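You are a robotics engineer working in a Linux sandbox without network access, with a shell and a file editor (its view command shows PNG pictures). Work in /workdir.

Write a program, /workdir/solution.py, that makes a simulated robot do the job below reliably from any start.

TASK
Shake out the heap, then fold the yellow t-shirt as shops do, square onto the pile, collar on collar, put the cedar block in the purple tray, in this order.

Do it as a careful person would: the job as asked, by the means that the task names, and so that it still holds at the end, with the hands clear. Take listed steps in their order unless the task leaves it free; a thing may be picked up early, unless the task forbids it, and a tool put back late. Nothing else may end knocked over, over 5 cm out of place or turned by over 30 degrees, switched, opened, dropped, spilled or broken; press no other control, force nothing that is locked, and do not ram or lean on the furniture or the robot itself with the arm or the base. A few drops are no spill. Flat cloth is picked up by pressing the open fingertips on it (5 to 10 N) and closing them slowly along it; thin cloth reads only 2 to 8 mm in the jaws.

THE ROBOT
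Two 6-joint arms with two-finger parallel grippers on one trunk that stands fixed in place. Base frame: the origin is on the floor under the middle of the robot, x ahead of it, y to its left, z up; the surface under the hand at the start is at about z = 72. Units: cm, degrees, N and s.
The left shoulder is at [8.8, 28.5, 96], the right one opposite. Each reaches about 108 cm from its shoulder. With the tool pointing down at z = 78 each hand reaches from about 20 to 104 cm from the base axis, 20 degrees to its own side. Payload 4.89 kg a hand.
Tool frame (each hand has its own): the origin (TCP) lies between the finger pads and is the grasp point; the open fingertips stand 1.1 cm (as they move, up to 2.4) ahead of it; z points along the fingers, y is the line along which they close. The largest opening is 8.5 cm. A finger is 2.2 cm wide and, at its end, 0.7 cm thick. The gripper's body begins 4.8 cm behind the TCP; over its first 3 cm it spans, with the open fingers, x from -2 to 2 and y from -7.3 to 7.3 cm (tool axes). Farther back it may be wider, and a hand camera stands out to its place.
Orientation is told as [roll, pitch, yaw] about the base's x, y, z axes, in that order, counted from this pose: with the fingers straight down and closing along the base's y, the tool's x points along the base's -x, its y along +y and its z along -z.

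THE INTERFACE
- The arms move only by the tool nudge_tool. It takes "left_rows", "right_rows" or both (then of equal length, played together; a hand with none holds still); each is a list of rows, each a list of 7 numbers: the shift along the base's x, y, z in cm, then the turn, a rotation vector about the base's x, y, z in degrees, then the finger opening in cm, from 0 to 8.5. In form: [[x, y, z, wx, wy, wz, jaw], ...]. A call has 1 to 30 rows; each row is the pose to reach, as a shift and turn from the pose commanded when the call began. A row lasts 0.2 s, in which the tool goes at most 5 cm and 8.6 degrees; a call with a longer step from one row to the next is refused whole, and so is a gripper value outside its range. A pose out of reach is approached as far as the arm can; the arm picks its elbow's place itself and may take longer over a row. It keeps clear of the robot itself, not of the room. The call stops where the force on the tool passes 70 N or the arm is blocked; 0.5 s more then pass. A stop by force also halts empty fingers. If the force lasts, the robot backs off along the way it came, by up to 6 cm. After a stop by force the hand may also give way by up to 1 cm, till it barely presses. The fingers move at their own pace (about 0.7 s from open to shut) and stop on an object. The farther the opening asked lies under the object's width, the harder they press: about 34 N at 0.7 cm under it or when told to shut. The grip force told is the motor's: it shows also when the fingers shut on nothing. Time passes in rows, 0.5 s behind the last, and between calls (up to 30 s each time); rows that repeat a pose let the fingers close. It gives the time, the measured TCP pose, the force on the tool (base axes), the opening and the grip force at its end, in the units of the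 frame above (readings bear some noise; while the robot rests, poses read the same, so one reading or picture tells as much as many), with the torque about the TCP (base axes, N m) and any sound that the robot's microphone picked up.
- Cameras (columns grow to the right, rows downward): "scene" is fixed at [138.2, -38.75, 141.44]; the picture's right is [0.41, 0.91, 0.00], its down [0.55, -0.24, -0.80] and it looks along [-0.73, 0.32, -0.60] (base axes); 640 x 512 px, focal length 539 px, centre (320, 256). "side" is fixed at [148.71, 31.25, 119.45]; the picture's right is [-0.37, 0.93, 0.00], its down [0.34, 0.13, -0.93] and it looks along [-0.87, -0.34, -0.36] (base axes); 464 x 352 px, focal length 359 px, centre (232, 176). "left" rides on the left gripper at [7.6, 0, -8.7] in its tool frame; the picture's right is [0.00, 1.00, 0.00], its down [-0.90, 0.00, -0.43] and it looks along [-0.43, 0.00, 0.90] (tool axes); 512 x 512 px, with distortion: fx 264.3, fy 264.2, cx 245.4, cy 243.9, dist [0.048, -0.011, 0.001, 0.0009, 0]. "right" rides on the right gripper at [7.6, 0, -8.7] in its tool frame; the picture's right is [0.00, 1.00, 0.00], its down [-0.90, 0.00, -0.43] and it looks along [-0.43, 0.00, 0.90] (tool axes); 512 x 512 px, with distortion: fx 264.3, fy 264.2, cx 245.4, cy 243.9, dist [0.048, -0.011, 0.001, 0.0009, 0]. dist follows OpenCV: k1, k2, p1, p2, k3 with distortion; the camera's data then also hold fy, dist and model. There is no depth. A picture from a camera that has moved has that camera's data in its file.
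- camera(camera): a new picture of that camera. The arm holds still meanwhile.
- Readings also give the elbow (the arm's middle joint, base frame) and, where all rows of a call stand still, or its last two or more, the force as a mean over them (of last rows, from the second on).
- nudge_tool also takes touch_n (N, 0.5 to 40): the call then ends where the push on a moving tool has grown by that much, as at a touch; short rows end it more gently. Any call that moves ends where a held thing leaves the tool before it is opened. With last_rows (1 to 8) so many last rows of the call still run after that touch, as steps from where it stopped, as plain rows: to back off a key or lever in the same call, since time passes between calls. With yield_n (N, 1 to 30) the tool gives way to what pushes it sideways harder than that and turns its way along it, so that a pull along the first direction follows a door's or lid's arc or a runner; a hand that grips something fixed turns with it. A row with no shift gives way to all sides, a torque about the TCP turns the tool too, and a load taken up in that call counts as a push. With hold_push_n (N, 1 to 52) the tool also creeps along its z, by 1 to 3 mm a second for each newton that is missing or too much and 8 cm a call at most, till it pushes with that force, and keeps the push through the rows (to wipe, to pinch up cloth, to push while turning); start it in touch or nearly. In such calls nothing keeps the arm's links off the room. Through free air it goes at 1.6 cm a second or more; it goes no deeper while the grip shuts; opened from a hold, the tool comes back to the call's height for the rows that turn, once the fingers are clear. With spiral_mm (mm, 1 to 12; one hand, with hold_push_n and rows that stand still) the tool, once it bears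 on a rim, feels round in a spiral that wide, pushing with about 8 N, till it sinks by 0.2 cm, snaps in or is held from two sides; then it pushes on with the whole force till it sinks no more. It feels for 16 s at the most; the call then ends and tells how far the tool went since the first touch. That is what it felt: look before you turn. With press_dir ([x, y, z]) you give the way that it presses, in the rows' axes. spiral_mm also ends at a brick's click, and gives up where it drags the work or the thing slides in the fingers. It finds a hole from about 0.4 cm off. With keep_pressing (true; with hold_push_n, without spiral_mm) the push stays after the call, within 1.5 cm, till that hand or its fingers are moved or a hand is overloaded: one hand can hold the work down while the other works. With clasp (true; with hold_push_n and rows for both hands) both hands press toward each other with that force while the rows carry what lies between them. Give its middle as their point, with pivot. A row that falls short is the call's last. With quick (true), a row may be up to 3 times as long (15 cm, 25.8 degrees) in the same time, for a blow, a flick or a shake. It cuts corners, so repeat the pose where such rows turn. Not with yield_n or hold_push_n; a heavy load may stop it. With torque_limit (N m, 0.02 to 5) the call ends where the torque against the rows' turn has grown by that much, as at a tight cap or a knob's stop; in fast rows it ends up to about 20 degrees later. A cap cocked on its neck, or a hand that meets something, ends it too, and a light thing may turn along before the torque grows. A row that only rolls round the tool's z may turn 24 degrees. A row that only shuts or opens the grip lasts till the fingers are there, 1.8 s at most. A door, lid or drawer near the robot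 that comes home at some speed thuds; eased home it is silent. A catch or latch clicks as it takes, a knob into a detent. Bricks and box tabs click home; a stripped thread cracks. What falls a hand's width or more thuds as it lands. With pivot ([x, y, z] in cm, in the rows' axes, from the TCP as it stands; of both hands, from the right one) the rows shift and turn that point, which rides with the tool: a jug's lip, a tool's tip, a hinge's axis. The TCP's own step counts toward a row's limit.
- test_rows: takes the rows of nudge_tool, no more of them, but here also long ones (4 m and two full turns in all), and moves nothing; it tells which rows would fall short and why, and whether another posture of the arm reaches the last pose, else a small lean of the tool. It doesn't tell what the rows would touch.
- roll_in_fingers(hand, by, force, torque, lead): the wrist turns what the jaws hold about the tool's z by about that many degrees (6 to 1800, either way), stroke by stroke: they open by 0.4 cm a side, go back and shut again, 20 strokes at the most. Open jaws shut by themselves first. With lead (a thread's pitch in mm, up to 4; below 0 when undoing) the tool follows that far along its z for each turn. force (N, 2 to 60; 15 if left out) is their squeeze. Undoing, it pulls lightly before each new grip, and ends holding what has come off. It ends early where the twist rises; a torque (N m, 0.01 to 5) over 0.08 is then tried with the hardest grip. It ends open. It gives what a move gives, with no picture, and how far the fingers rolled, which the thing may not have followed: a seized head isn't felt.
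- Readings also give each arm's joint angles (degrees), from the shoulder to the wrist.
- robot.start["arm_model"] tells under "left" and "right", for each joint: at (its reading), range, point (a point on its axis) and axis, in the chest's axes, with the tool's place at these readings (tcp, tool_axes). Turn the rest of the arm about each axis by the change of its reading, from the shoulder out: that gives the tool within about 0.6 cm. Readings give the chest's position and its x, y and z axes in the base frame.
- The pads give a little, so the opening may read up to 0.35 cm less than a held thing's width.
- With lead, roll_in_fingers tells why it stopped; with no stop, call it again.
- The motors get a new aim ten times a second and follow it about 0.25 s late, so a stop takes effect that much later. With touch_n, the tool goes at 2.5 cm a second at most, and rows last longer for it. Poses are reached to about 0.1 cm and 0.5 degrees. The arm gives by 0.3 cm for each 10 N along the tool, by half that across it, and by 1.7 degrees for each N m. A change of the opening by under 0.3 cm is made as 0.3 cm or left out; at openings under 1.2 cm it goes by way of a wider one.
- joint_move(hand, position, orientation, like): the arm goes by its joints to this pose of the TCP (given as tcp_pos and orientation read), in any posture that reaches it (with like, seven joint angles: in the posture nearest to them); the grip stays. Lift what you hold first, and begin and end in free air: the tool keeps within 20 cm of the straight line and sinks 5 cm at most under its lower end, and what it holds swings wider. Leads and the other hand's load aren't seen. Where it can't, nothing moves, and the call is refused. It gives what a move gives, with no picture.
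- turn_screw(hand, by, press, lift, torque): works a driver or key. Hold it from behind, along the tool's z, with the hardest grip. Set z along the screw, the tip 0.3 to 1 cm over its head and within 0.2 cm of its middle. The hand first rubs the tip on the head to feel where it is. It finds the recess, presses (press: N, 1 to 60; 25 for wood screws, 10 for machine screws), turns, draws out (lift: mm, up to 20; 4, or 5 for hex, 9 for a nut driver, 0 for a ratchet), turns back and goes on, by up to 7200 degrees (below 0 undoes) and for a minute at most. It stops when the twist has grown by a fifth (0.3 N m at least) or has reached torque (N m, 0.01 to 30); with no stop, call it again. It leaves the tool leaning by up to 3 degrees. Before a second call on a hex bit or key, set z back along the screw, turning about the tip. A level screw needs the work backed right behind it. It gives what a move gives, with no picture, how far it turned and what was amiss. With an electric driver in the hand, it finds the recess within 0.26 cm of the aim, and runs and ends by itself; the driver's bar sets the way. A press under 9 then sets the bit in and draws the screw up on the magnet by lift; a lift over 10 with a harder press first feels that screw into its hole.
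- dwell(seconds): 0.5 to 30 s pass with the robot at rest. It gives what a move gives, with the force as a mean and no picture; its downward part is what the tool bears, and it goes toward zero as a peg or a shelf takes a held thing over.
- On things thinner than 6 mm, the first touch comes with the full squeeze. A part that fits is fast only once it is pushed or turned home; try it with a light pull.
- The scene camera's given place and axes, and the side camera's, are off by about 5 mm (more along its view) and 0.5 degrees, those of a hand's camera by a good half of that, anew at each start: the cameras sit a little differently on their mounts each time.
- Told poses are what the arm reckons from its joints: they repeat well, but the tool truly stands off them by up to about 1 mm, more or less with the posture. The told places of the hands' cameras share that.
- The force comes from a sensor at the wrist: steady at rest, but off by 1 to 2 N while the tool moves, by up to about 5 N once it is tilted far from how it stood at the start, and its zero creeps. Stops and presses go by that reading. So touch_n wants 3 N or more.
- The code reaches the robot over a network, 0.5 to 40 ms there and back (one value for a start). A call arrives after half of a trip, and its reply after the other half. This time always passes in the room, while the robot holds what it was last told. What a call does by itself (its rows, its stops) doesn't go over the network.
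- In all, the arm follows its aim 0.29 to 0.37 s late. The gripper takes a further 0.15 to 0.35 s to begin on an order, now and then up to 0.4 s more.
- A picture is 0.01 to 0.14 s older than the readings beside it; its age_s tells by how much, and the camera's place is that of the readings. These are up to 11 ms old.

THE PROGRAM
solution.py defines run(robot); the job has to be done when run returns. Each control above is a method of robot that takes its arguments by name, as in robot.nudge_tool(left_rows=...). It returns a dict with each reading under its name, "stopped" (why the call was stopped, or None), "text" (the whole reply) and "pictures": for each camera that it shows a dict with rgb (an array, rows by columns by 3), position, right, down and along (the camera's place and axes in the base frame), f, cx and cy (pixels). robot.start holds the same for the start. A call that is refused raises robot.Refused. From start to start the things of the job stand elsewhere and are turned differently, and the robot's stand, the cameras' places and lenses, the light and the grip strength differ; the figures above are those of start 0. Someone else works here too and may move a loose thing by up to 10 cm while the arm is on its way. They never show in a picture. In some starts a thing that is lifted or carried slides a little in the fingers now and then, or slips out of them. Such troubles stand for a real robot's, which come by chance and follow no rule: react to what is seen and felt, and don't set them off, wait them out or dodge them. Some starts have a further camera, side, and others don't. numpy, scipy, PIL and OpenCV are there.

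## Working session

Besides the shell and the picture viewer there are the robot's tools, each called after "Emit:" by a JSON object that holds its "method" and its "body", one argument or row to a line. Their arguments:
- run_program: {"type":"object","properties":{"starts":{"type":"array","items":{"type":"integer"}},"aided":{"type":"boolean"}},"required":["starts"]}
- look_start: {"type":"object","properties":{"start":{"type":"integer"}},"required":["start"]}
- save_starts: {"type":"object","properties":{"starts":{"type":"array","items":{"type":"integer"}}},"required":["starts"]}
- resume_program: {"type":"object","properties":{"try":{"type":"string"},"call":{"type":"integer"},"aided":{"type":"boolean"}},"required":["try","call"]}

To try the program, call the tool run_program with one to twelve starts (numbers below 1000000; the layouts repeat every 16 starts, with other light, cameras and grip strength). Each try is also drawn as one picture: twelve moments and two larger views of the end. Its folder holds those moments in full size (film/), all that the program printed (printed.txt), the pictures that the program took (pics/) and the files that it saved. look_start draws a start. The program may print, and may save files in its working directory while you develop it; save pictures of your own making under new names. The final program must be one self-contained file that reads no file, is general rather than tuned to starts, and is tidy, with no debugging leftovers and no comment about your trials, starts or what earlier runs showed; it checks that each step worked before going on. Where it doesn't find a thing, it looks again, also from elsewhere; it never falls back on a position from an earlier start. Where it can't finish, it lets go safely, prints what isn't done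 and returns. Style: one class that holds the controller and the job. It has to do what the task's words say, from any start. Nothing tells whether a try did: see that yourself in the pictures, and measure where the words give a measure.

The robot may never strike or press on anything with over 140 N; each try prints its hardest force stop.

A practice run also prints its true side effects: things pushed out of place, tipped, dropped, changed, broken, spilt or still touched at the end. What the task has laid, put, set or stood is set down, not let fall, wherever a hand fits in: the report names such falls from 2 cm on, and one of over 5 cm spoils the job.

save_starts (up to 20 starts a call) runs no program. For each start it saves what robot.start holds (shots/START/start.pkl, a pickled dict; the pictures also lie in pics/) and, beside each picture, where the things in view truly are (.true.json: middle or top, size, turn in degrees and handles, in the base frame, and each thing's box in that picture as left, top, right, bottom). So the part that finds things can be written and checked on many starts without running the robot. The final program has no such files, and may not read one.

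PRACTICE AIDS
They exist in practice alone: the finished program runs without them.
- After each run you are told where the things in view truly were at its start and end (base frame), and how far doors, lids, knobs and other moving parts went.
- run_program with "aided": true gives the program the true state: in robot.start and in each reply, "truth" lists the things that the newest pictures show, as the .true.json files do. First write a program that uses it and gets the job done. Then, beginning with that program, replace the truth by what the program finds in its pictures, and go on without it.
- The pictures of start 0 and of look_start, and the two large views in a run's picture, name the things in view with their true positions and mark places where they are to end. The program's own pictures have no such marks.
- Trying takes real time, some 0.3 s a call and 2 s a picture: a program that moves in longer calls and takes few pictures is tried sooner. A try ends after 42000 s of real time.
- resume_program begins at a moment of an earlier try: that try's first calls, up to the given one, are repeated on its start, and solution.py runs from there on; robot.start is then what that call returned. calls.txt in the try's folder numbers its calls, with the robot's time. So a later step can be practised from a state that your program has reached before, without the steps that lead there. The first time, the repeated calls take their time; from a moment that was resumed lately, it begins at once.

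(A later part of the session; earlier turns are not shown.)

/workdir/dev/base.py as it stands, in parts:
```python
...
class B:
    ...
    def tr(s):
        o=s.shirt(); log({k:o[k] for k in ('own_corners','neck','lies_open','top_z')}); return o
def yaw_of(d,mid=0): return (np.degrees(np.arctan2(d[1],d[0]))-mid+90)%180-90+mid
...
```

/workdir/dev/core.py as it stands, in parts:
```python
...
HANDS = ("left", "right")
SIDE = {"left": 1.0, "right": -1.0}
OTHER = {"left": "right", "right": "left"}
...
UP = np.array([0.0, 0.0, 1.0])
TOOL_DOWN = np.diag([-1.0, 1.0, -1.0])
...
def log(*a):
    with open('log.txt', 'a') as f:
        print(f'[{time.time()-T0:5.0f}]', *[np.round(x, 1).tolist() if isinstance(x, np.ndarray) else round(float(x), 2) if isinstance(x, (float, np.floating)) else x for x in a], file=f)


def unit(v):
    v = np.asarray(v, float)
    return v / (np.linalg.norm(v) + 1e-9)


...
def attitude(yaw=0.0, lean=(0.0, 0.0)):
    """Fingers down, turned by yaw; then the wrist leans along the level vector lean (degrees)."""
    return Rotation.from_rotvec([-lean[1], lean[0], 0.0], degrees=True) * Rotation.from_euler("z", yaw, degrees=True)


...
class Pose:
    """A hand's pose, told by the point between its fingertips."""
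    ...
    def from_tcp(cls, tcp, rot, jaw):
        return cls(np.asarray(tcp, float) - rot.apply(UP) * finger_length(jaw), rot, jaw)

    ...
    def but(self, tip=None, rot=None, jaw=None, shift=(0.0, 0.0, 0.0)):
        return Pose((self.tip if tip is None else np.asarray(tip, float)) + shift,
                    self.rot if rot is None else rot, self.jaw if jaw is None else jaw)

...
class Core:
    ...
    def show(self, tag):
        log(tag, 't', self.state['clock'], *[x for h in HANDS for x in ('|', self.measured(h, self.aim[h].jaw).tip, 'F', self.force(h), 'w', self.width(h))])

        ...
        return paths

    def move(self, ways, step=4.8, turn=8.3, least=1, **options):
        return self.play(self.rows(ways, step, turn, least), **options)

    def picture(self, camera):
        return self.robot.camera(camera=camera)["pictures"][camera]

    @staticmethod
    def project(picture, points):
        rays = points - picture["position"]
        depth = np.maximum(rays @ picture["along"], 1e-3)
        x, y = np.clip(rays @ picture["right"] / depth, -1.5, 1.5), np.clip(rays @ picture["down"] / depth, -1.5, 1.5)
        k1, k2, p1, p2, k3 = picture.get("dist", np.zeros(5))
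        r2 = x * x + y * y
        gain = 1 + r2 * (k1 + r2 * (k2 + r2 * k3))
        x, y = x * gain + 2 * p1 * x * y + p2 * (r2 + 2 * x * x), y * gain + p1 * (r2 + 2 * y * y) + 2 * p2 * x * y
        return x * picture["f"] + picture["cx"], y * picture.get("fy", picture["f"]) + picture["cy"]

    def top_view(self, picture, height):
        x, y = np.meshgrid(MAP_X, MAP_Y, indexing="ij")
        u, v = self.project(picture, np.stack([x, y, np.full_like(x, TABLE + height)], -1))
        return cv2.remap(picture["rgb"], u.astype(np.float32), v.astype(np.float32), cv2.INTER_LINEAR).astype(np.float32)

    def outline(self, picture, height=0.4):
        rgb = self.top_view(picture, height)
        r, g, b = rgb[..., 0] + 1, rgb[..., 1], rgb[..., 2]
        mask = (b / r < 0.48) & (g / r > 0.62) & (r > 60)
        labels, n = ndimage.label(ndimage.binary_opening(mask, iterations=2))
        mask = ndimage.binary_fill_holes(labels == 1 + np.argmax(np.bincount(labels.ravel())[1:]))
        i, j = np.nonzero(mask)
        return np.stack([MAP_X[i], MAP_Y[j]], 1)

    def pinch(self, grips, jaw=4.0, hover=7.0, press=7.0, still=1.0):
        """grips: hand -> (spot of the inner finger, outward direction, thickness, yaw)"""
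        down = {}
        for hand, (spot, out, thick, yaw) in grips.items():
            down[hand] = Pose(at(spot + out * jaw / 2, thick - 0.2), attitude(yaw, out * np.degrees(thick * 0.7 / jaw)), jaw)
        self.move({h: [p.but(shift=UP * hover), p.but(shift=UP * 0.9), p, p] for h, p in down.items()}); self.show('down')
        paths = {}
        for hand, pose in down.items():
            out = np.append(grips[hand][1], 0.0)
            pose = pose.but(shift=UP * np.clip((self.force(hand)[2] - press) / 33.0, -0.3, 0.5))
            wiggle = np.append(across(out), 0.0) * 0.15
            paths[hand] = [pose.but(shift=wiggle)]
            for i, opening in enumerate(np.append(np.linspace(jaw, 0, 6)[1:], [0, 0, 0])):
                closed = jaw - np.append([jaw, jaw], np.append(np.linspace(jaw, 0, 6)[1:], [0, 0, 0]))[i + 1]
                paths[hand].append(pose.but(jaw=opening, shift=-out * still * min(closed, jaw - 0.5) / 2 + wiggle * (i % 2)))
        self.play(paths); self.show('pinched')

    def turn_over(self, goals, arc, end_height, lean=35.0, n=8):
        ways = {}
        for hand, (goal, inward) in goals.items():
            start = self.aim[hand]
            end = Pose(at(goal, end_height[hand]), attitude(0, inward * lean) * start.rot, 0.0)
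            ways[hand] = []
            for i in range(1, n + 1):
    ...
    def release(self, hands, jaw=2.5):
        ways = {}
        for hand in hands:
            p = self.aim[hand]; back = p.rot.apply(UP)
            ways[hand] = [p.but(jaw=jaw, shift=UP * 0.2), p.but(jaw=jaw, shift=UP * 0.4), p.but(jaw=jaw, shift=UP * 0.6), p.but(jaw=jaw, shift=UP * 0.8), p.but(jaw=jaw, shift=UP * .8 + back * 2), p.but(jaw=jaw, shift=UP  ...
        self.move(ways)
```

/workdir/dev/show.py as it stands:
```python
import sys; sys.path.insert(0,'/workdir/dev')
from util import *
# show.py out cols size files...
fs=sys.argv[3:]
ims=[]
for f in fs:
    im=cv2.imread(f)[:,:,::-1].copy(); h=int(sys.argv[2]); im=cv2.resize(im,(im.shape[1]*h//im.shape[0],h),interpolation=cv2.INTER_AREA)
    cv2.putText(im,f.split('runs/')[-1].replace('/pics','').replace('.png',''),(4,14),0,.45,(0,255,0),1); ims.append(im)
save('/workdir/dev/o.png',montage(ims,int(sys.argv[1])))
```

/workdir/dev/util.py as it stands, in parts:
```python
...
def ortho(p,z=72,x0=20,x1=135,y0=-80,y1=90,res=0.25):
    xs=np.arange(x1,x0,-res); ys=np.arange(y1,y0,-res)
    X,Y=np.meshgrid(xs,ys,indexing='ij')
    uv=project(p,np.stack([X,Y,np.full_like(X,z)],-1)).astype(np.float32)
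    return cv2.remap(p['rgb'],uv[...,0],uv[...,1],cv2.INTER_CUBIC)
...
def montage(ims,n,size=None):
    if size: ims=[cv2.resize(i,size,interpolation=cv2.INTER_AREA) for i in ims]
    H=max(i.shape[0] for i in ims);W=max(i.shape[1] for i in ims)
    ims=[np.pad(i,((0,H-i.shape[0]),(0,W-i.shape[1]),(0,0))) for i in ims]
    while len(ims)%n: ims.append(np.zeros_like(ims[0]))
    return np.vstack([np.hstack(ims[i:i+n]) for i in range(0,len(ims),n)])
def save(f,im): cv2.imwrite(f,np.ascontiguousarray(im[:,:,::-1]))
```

View /workdir/dev/o.png

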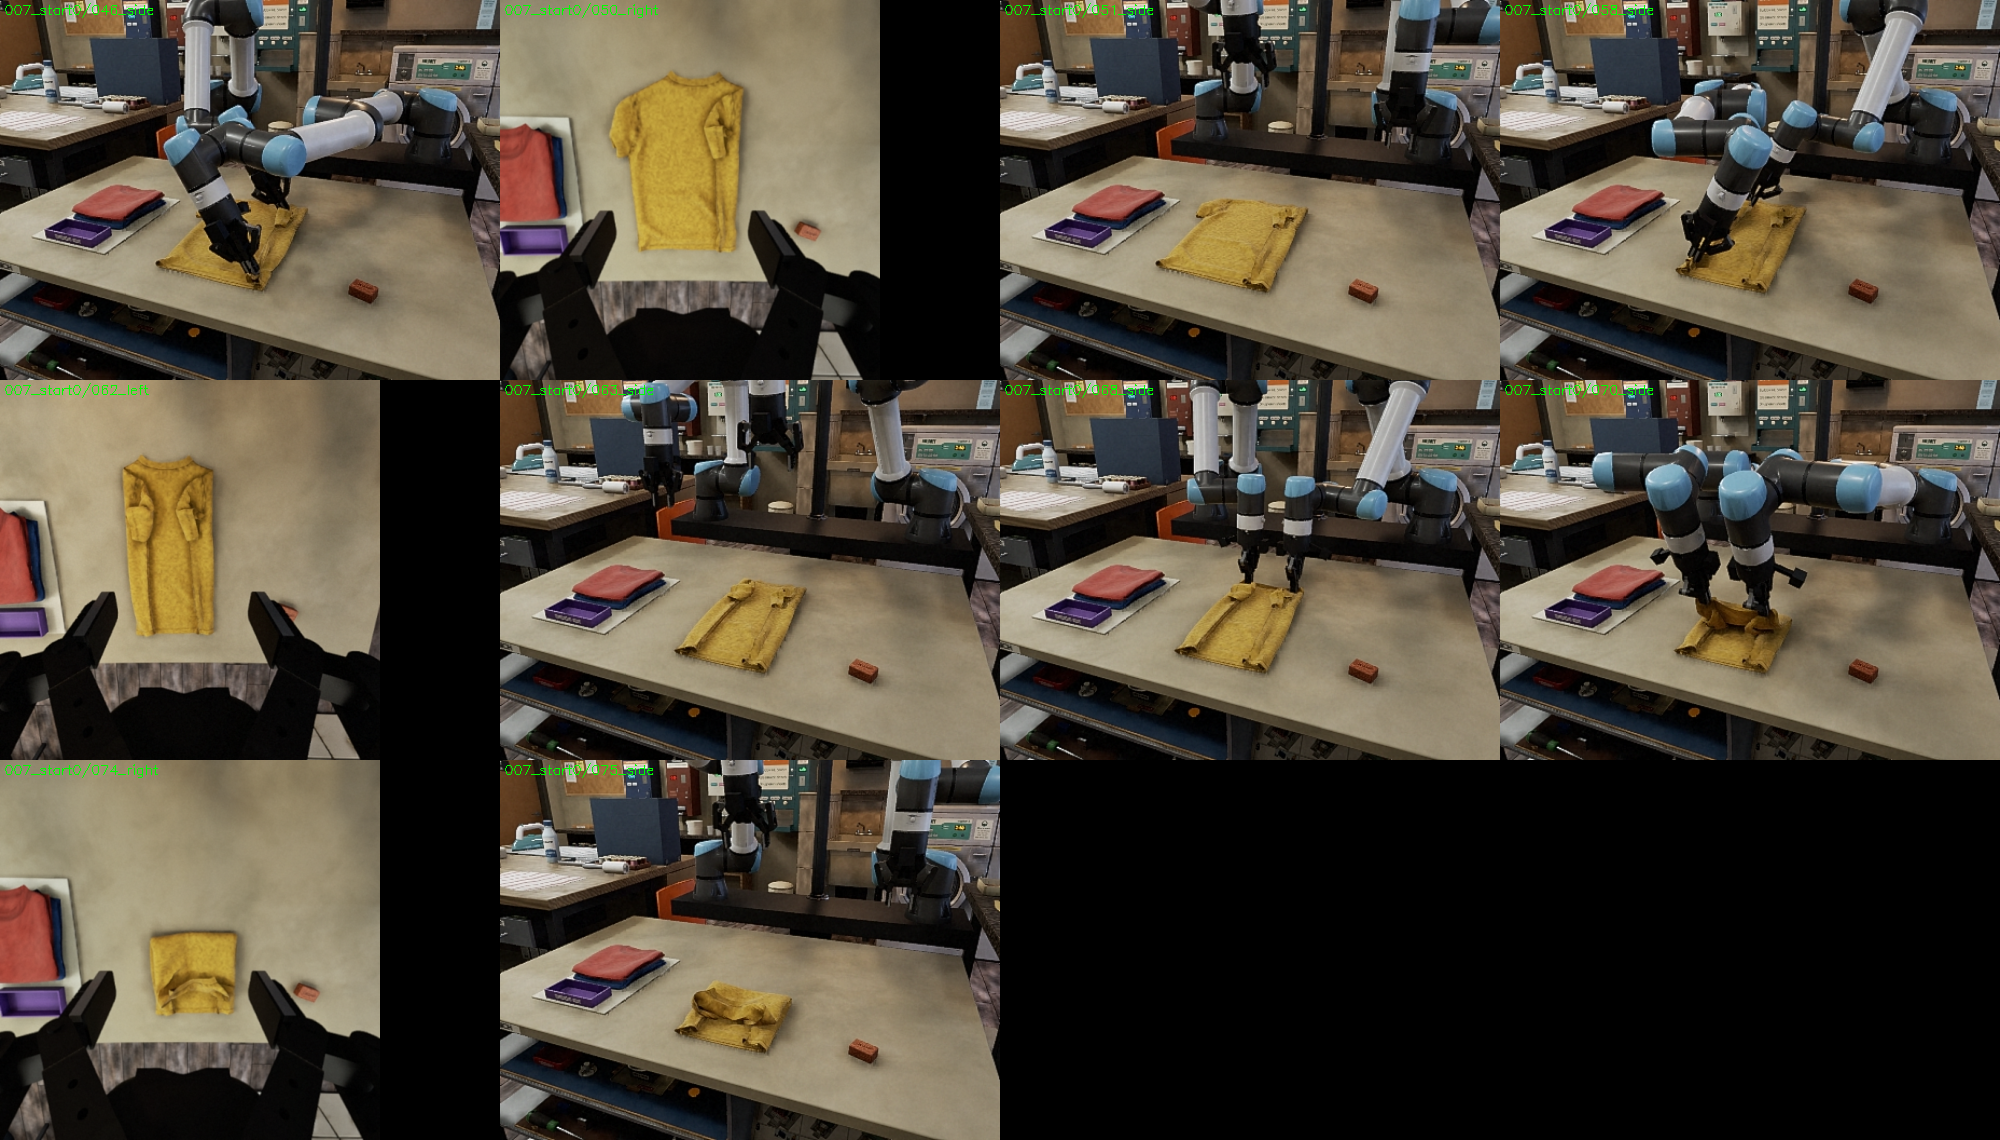

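```bash
cd /workdir; cat runs/007_start0/calls.txt | tail -n +40 | xargs -d'\n' printf '%s; '; python3 - <<'E'
s=open('dev/core.py').read()
s=s.replace('''    def picture(self, camera):''','''    @staticmethod
    def arm(hand, pose):
        """The arm's links as (from, to, radius), and how much reach is left."""
        base = np.array([6.0, 42.0 * SIDE[hand], 96.0])
        axes = pose.rot.as_matrix() @ TOOL_DOWN
        tool = axes[:, 2]
        wrist = pose.tcp - 24.2 * tool
        flat = (wrist - base)[:2]
        angle = np.arctan2(flat[1], flat[0]) + SIDE[hand] * np.arcsin(min(1.0, 13.4 / np.linalg.norm(flat)))
        ahead = np.array([np.cos(angle), np.sin(angle), 0.0])
        left = np.cross(UP, ahead)
        inward = -SIDE[hand] * left
        link = unit(np.cross(tool, left))
        knuckle = wrist - 10.0 * link
        span = knuckle - 13.4 * inward - base
        length = np.linalg.norm(span)
        along = np.clip((length ** 2 + 42.5 ** 2 - 39.2 ** 2) / (2 * length), -42.5, 42.5)
        elbow = base + unit(span) * along + np.cross(unit(span), left) * np.sqrt(42.5 ** 2 - along ** 2)
        palm = pose.tcp - 7.5 * tool
        spread = axes[:, 1] * (1.5 + 0.42 * pose.jaw)
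        lens = pose.tcp + 7.6 * axes[:, 0] - 10.0 * tool
        links = [(base + 13.8 * inward, elbow + 13.8 * inward, 6.0), (elbow, base + span, 5.0),
                 (base + span, knuckle + inward, 5.0), (knuckle - link, wrist + link, 5.0),
                 (wrist - tool, palm - 3 * tool, 4.8), (palm - spread, palm + spread, 2.6), (lens, lens - 2 * tool, 3.2),
                 (palm, pose.tip - 1.5 * tool, 1.5 + 0.4 * pose.jaw)]
        return links, min(81.6 - length, length - 22.0)

    def spare(self, hand, pose):
        return self.arm(hand, pose)[1]

    def clearance(self, left, right):
        """The least gap between the two arms."""
        f = np.linspace(0, 1, 12)[:, None]
        balls = []
        for hand, pose in zip(HANDS, (left, right)):
            links = self.arm(hand, pose)[0]
            balls.append((np.vstack([a + f * (b - a) for a, b, _ in links]), np.repeat([r for *_, r in links], len(f))))
        (p, r), (q, s) = balls
        return float((np.linalg.norm(p[:, None] - q[None], axis=2) - r[:, None] - s[None]).min())

    def picture(self, camera):''')
open('dev/core.py','w').write(s)
E
cd dev; python3 - <<'E'
from core import *
c=Core.__new__(Core)
P=lambda p,r=(0,0,0),j=4:Pose.from_tcp(p,Rotation.from_euler('xyz',r,degrees=True),j)
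print(c.spare('left',P((100,20,76))),c.spare('left',P((62,7.5,132.85))),c.spare('left',P((59.9,-1,129.75))))
print(c.arm('left',P((61.64,39.7,108.83)))[0][1],c.arm('right',P((55.11,-10.2,103.75)))[0][1])
print('start2',c.clearance(P((74.7,36.4,88),(0,0,27)),P((59.5,30.1,88),(0,0,18))),c.spare('right',P((59.5,30.1,88))))
print('start0 ok',c.clearance(P((64.9,43.9,75),(0,0,54)),P((54.2,31.4,75),(0,0,45))))
print('shoulders',c.clearance(P((48.5,6.6,75),(0,0,-90)),P((48.5,-7.4,75),(0,0,90))))
print(c.clearance(P((85,15,75)),P((54,17,75))), c.clearance(P((62,6,76)),P((62,-6,76))))
E
```

```text
40 63.7 s camera; 41 66.6 s nudge_tool; 42 69.9 s nudge_tool; 43 72.3 s nudge_tool; 44 75.2 s nudge_tool; 45 75.2 s camera; 46 76.8 s nudge_tool; 47 79.7 s nudge_tool; 48 79.8 s camera; 49 79.8 s camera; 50 82.7 s nudge_tool; 51 84.5 s nudge_tool; 52 86.9 s nudge_tool; 53 87.0 s camera; 54 91.3 s nudge_tool; 55 91.3 s camera; 56 92.9 s nudge_tool; 57 96.1 s nudge_tool; 58 96.2 s camera; 59 96.2 s camera; -4.108617036667113 -0.16733175637494924 -0.13205810319796285
(array([ 11.08603094,  43.03999209, 138.18175797]), array([ 49.15823903,  50.82500081, 133.03      ]), 5.0) (array([ 14.42200589, -38.98715185, 137.54807532]), array([ 50.20788432, -26.18528266, 127.95      ]), 5.0)
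start2 -4.3848840382364775 1.1759438502325281
start0 ok -1.770872541893926
shoulders 3.1426403895610076
8.197843585465598 0.4400000000000004
```

```bash
cd /workdir; cat > dev/e7.py <<'E'
def edge(P,x,sg,half=1.0):
    q=P[np.abs(P[:,0]-x)<half,1]; return sg*np.percentile(sg*q,99.5)
def run(robot):
    b=Core(robot); D=attitude(); Y=np.array([0,1.]); X=np.array([1.,0])
    def look(hand,p=None,hh=1.0):
        b.move({hand:Pose(p or (57,SIDE[hand]*3,100),attitude(0,(12,0)),8.5),OTHER[hand]:Pose((55,-SIDE[hand]*32,95),D,4)})
        P=b.outline(b.picture(hand),hh); b.picture('side')
        log('x',P[:,0].min(),P[:,0].max(),'edges',np.array([[edge(P,x,1),edge(P,x,-1)] for x in np.linspace(P[:,0].min()+4,P[:,0].max()-2,6)]))
        return P
    P=b.outline(b.picture('left'))
    x0,x1=P[:,0].min(),P[:,0].max()-.4
    yc=(edge(P,x0+6,1)+edge(P,x0+6,-1))/2; yh=(edge(P,x1-3,1)+edge(P,x1-3,-1))/2
    g=x1-2.4; land=x0+3.6+2.4
    b.move({h:Pose((g-4,yh+SIDE[h]*12,84),attitude(SIDE[h]*-90),4) for h in HANDS})
    b.pinch({h:(np.array([g,yh+SIDE[h]*8]),X,.4,SIDE[h]*-90) for h in HANDS})
    b.picture('side')
    b.turn_over({h:((land,yc+SIDE[h]*8),-X) for h in HANDS},{h:10 for h in HANDS},{h:1.8 for h in HANDS},n=12,lean=5)
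    b.picture('side')
    b.release(HANDS)
    P=look('right')
    x0,x1=P[:,0].min(),P[:,0].max()
    yc=(edge(P,x1-3,1)+edge(P,x1-3,-1))/2
    b.move({'right':Pose((x1,yc,84),attitude(90),5)})
    b.pinch({'right':(np.array([x1-3.0,yc]),X,.5,90)},jaw=5)
    b.picture('side')
    p=b.aim['right']
    b.move({'right':[p.but(shift=(-3,0,8)),p.but(shift=(-14,0,22)),p.but(shift=(-16,0,32))]},step=3); b.show('up')
    b.picture('side'); b.picture('scene')
    p=b.aim['right']
    b.move({'right':[p.but(tip=(52,-40.3,104),rot=attitude(0)),p.but(tip=(52,-40.3,104),rot=attitude(-90))]},step=3); b.show('over')
    b.picture('side'); b.picture('scene')
    p=b.aim['right']
    b.move({'right':[p.but(tip=(54,-40.3,98)),p.but(tip=(66,-40.3,88)),p.but(tip=(73,-40.3,81)),p.but(tip=(76,-40.3,78.5),rot=attitude(-90,(10,0)))]},step=2.5); b.show('laid')
    b.picture('side'); b.picture('scene')
    b.release(['right'],3.5)
    P=look('right',(62,-40,102),6.0); b.picture('scene')
E
cat dev/core.py dev/e7.py > solution.py
```

```text
(no output)
```

Emit:
{"method": "resume_program", "body": {
  "try": "007_start0",
  "call": 49
}}

```text
start 0: the program ran to its end; ended at 123 s after 29 calls; force stops 0; side effects: none; picture: runs/008_start0/film.png
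truly, at the start (base frame, cm): yellow t-shirt middle [60.6, 37.8, 75.2], its own corners (two of the hem, then the upper outer ends) [[57.6, 45.2, 72.1], [60.7, 38.6, 72.1], [52.8, 30.0, 72.1], [66.1, 45.5, 72.1]], the middle of its top edge [61.1, 29.1, 72.5], 20% lying open; cedar block middle [82.2, 29.1, 73.1], turned 70.0 degrees; purple tray top [84.3, -40.0, 72.6], turned 90.0 degrees; folded red t-shirt middle [67.2, -40.5, 75.7], turned 91.0 degrees; folded blue t-shirt middle [67.7, -39.9, 73.6], turned 89.0 degrees
truly, at the end (base frame, cm): yellow t-shirt middle [65.1, -40.7, 78.7], its own corners (two of the hem, then the upper outer ends) [[57.5, -46.7, 76.9], [60.1, -36.9, 76.9], [54.5, -32.3, 73.5], [55.6, -45.4, 76.6]], the middle of its top edge [61.9, -41.4, 77.2], 27% lying open; cedar block middle [82.2, 29.1, 73.1], turned 70.0 degrees; purple tray top [84.3, -40.0, 72.6], turned 90.0 degrees; folded red t-shirt middle [67.2, -40.5, 75.7], turned 91.0 degrees; folded blue t-shirt middle [67.7, -39.9, 73.6], turned 89.0 degrees; order board middle [71.5, -40.0, 73.5], turned 90.0 degrees
```

```bash
cd /workdir; r=$(ls -d runs/* | tail -1); echo $r; cat $r/log.txt; python3 dev/show.py 4 370 $(ls $r/pics/*.png | tail -13 | sed '5d')
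```

```text
runs/008_start0
[  219] down t 84.6 | [88.1, 8.9, 72.2] F [-0.1, 0.1, 2.8] w 4.0 | [88.0, -7.1, 72.2] F [0.6, -1.0, 2.0] w 4.04
[  239] pinched t 87.1 | [86.4, 9.0, 72.3] F [1.4, 0.1, 3.2] w 0.32 | [86.3, -7.0, 72.2] F [0.8, -1.1, 5.2] w 0.36
[  274] folded t 91.9 | [51.1, 7.6, 73.8] F [0.3, 0.5, 1.1] w 0.32 | [51.0, -8.4, 73.8] F [0.7, -0.4, 0.7] w 0.36
[  293] x 45.2 68.0 edges [[9.6, -10.8], [9.6, -10.6], [9.8, -10.8], [10.2, -10.8], [10.2, -10.8], [10.2, -10.8]]
[  301] down t 101.4 | [55.1, 32.0, 94.9] F [-0.1, 1.0, 0.5] w 3.92 | [67.5, -0.4, 72.2] F [0.4, -0.7, 1.1] w 5.04
[  323] pinched t 103.8 | [55.1, 32.0, 94.9] F [0.2, 0.9, 0.5] w 3.92 | [65.3, -0.2, 72.3] F [1.7, -1.5, 3.9] w 0.43
[  349] up t 107.1 | [55.1, 32.0, 94.9] F [0.2, 0.9, 0.4] w 3.92 | [49.3, -0.2, 104.0] F [0.2, -0.2, -0.8] w 0.43
[  399] over t 112.8 | [55.1, 32.0, 94.9] F [-0.2, 0.2, -0.1] w 3.92 | [52.0, -40.3, 104.0] F [-0.3, -0.5, -0.8] w 0.4
[  441] laid t 116.8 | [55.1, 32.0, 94.9] F [0.3, 0.0, 0.3] w 3.92 | [76.0, -40.3, 78.5] F [-0.2, -1.1, -0.3] w 0.4
[  462] x 54.2 77.6 edges [[-30.2, -49.1], [-30.4, -50.2], [-31.6, -49.2], [-32.0, -49.2], [-32.6, -48.6], [-34.9, -46.9]]
```

View /workdir/dev/o.png

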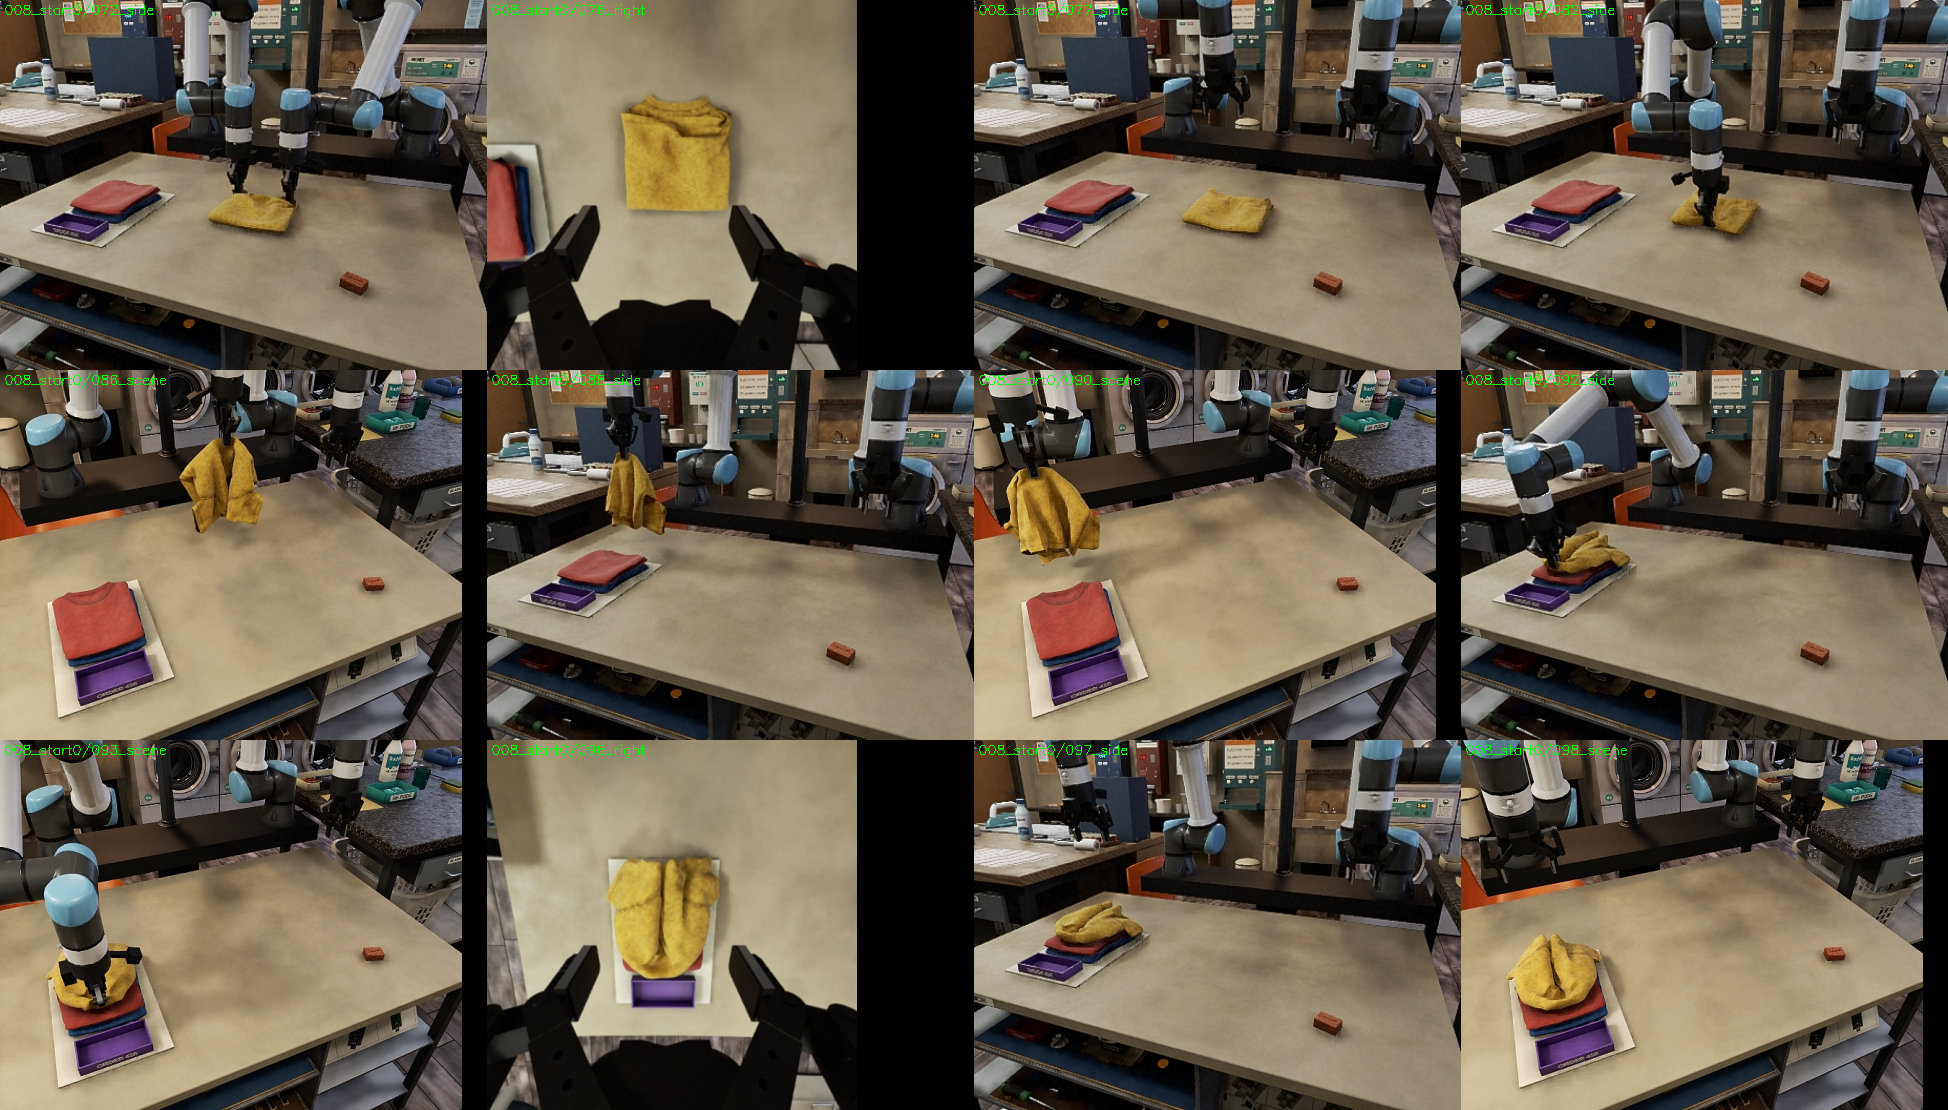

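```bash
cd /workdir; cat runs/008_start0/calls.txt | tail -n +50 | head -14| xargs -d'\n' printf '%s; '; python3 - <<'E'
s=open('dev/core.py').read()
s=s.replace('''    def clearance(self, left, right):''','''    def reaching(self, hand, tip, yaw, jaw, lean=(0.0, 0.0), margin=0.6):
        """The pose at tip that leans toward the shoulder no more than its reach needs."""
        home = unit(np.array([6.0, 42.0 * SIDE[hand]]) - tip[:2])
        poses = []
        for extra in np.arange(0.0, 76.0, 2.5):
            share = max(0.0, 1 - extra / 60.0)
            poses.append(Pose(tip, attitude(yaw, np.asarray(lean) * share + home * extra), jaw))
            if self.spare(hand, poses[-1]) >= margin:
                return poses[-1]
        return max(poses, key=lambda pose: self.spare(hand, pose))

    def clearance(self, left, right):''')
s=s.replace("thick - 0.2)","thick - 0.3)")
open('dev/core.py','w').write(s)
E
cat > dev/e8.py <<'E'
def edge(P,x,sg,half=1.0):
    q=P[np.abs(P[:,0]-x)<half,1]; return sg*np.percentile(sg*q,99.5)
def run(robot):
    b=Core(robot); D=attitude(); Y=np.array([0,1.]); X=np.array([1.,0])
    def look(hand,p=None,hh=1.0):
        b.move({hand:Pose(p or (57,SIDE[hand]*3,100),attitude(0,(12,0)),8.5),OTHER[hand]:Pose((55,-SIDE[hand]*20,95),D,4)})
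        P=b.outline(b.picture(hand),hh); b.picture('side')
        log('x',P[:,0].min(),P[:,0].max(),'edges',np.array([[edge(P,x,1),edge(P,x,-1)] for x in np.linspace(P[:,0].min()+4,P[:,0].max()-2,6)]))
        return P
    P=b.outline(b.picture('right'),1.0)
    x0,x1=P[:,0].min(),P[:,0].max()
    yc=(edge(P,x1-3,1)+edge(P,x1-3,-1))/2
    yaw={h:SIDE[h]*-90 for h in HANDS}; half=8.0
    b.move({h:Pose((x1,yc+SIDE[h]*12,84),attitude(yaw[h]),4.5) for h in HANDS})
    b.pinch({h:(np.array([x1-2.6,yc+SIDE[h]*half]),X,.5,yaw[h]) for h in HANDS},jaw=4.5)
    b.picture('side')
    def both(pts,step=3):
        ways={h:[b.reaching(h,np.array([x,y+SIDE[h]*half,z]),yaw[h],0,(l,0)) for x,y,z,l in pts] for h in HANDS}
        log('spare',np.array([b.spare('left',p) for p in ways['left']]),'clear',np.array([b.clearance(*q) for q in zip(ways['left'],ways['right'])]))
        b.move(ways,step=step)
    both([(x1-4,yc,79,0),(x1-12,yc,92,0),(x1-16,yc,101,0)]); b.show('up')
    b.picture('side'); b.picture('scene')
    both([(65,-20,101,-10),(73,-33,101,-10),(79,-40.3,101,-10)]); b.show('over')
    b.picture('side'); b.picture('scene')
    both([(79,-40.3,97,-10),(74,-40.3,92,-15),(66,-40.3,85,-20),(61,-40.3,80.5,-30),(58.3,-40.3,78,-35)],2); b.show('laid')
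    b.picture('side'); b.picture('scene')
    b.release(HANDS,3)
    P=look('right',(62,-40,102),6.0); b.picture('scene')
E
cat dev/core.py dev/e8.py > solution.py
```

```text
50 79.9 s camera; 51 82.8 s nudge_tool; 52 84.6 s nudge_tool; 53 87.1 s nudge_tool; 54 87.1 s camera; 55 91.9 s nudge_tool; 56 92.0 s camera; 57 94.0 s nudge_tool; 58 96.8 s nudge_tool; 59 96.8 s camera; 60 96.9 s camera; 61 99.8 s nudge_tool; 62 101.4 s nudge_tool; 63 103.8 s nudge_tool; 
```

Emit:
{"method": "resume_program", "body": {
  "try": "008_start0",
  "call": 60
}}

```text
start 0: the program ran to its end; ended at 123 s after 19 calls; force stops 0; side effects: none; picture: runs/009_start0/film.png
truly, at the start (base frame, cm): yellow t-shirt middle [60.6, 37.8, 75.2], its own corners (two of the hem, then the upper outer ends) [[57.6, 45.2, 72.1], [60.7, 38.6, 72.1], [52.8, 30.0, 72.1], [66.1, 45.5, 72.1]], the middle of its top edge [61.1, 29.1, 72.5], 20% lying open; cedar block middle [82.2, 29.1, 73.1], turned 70.0 degrees; purple tray top [84.3, -40.0, 72.6], turned 90.0 degrees; folded red t-shirt middle [67.2, -40.5, 75.7], turned 91.0 degrees; folded blue t-shirt middle [67.7, -39.9, 73.6], turned 89.0 degrees
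truly, at the end (base frame, cm): yellow t-shirt middle [66.9, -40.4, 78.0], its own corners (two of the hem, then the upper outer ends) [[73.4, -32.3, 77.4], [71.7, -49.6, 73.4], [71.4, -48.7, 77.5], [68.6, -34.9, 79.0]], the middle of its top edge [78.9, -40.6, 75.2], 34% lying open; cedar block middle [82.2, 29.1, 73.1], turned 70.0 degrees; purple tray top [84.3, -40.0, 72.6], turned 90.0 degrees; folded red t-shirt middle [67.2, -40.5, 75.7], turned 91.0 degrees; folded blue t-shirt middle [67.7, -39.9, 73.6], turned 89.0 degrees; order board middle [71.5, -40.0, 73.5], turned 90.0 degrees
```

```bash
cd /workdir; r=$(ls -d runs/* | tail -1); echo $r; cat $r/log.txt; python3 dev/show.py 3 400 $(ls $r/pics/*.png | tail -9)
```

```text
runs/009_start0
[  162] down t 102.5 | [67.7, 7.6, 72.5] F [0.0, 1.5, 7.3] w 4.56 | [67.6, -8.3, 72.5] F [-0.8, -1.1, 5.5] w 4.56
[  204] pinched t 105.0 | [65.8, 7.7, 72.6] F [2.3, -0.4, 9.5] w 0.65 | [65.7, -8.2, 72.5] F [1.5, -1.3, 8.9] w 0.65
[  205] spare [24.7, 27.5, 25.9] clear [5.4, 5.3, 5.2]
[  268] up t 109.1 | [52.0, 7.6, 101.0] F [0.0, 0.1, -0.1] w 0.6 | [51.9, -8.3, 100.9] F [0.0, -0.3, -0.4] w 0.6
[  270] spare [9.6, 0.9, 1.1] clear [5.4, 8.0, 12.5]
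[  327] over t 113.4 | [79.0, -32.4, 101.1] F [1.4, 0.9, 0.5] w 0.53 | [79.0, -48.3, 100.9] F [-0.8, 0.7, 0.4] w 0.6
[  330] spare [1.2, 1.3, 1.4, 6.8, 8.9] clear [12.1, 9.0, 4.5, 4.0, 3.6]
[  403] laid t 117.7 | [58.3, -32.4, 78.1] F [2.1, 1.3, 2.1] w 0.53 | [58.2, -48.3, 78.0] F [-0.1, 0.1, 2.2] w 0.53
[  438] x 56.0 77.6 edges [[-29.8, -50.6], [-30.0, -50.6], [-30.2, -51.2], [-30.2, -51.4], [-30.4, -50.4], [-31.0, -50.0]]
```

View /workdir/dev/o.png

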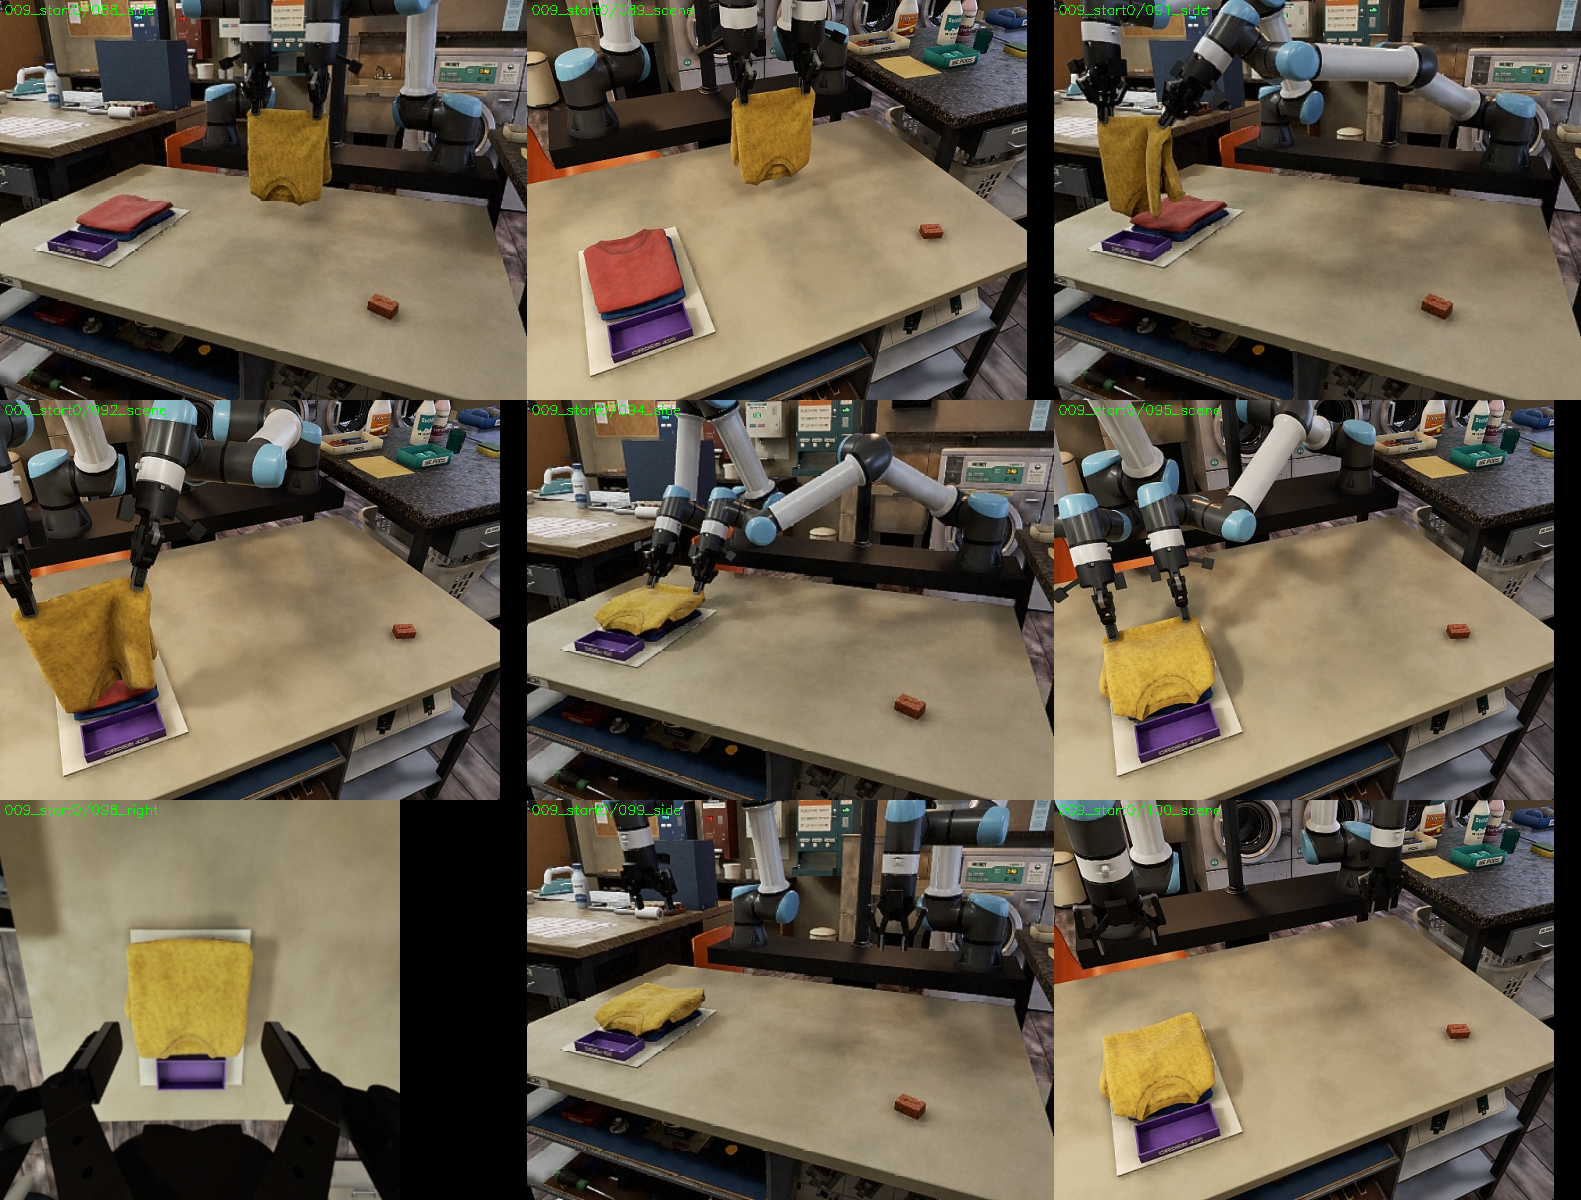

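```bash
cd /workdir
cd dev; python3 - <<'E'
from util import *
ims=[]
for s,c in ((0,'left'),(12,'left'),(7,'left'),(9,'left'),(1,'right'),(4,'right')):
    d=pickle.load(open(f'../shots/{s}/start.pkl','rb'))['pictures'][c]
    t=json.load(open(f'../shots/{s}/pics/000_scene.true.json'))['things'][0]
    x,y=t['centre'][:2]
    im=ortho(d,72.5,x-18,x+18,y-18,y+18,.08)
    for k,p in enumerate(t['own_corners']+[t['neck']]):
        q=(int((y+18-p[1])/.08),int((x+18-p[0])/.08)); cv2.circle(im,q,3,(255,0,0),-1); cv2.putText(im,['H0','H1','A','B','N'][k],q,0,.5,(0,0,255),1)
    ims.append(im)
save('o.png',montage(ims,3))
E
```

```text
(no output)
```

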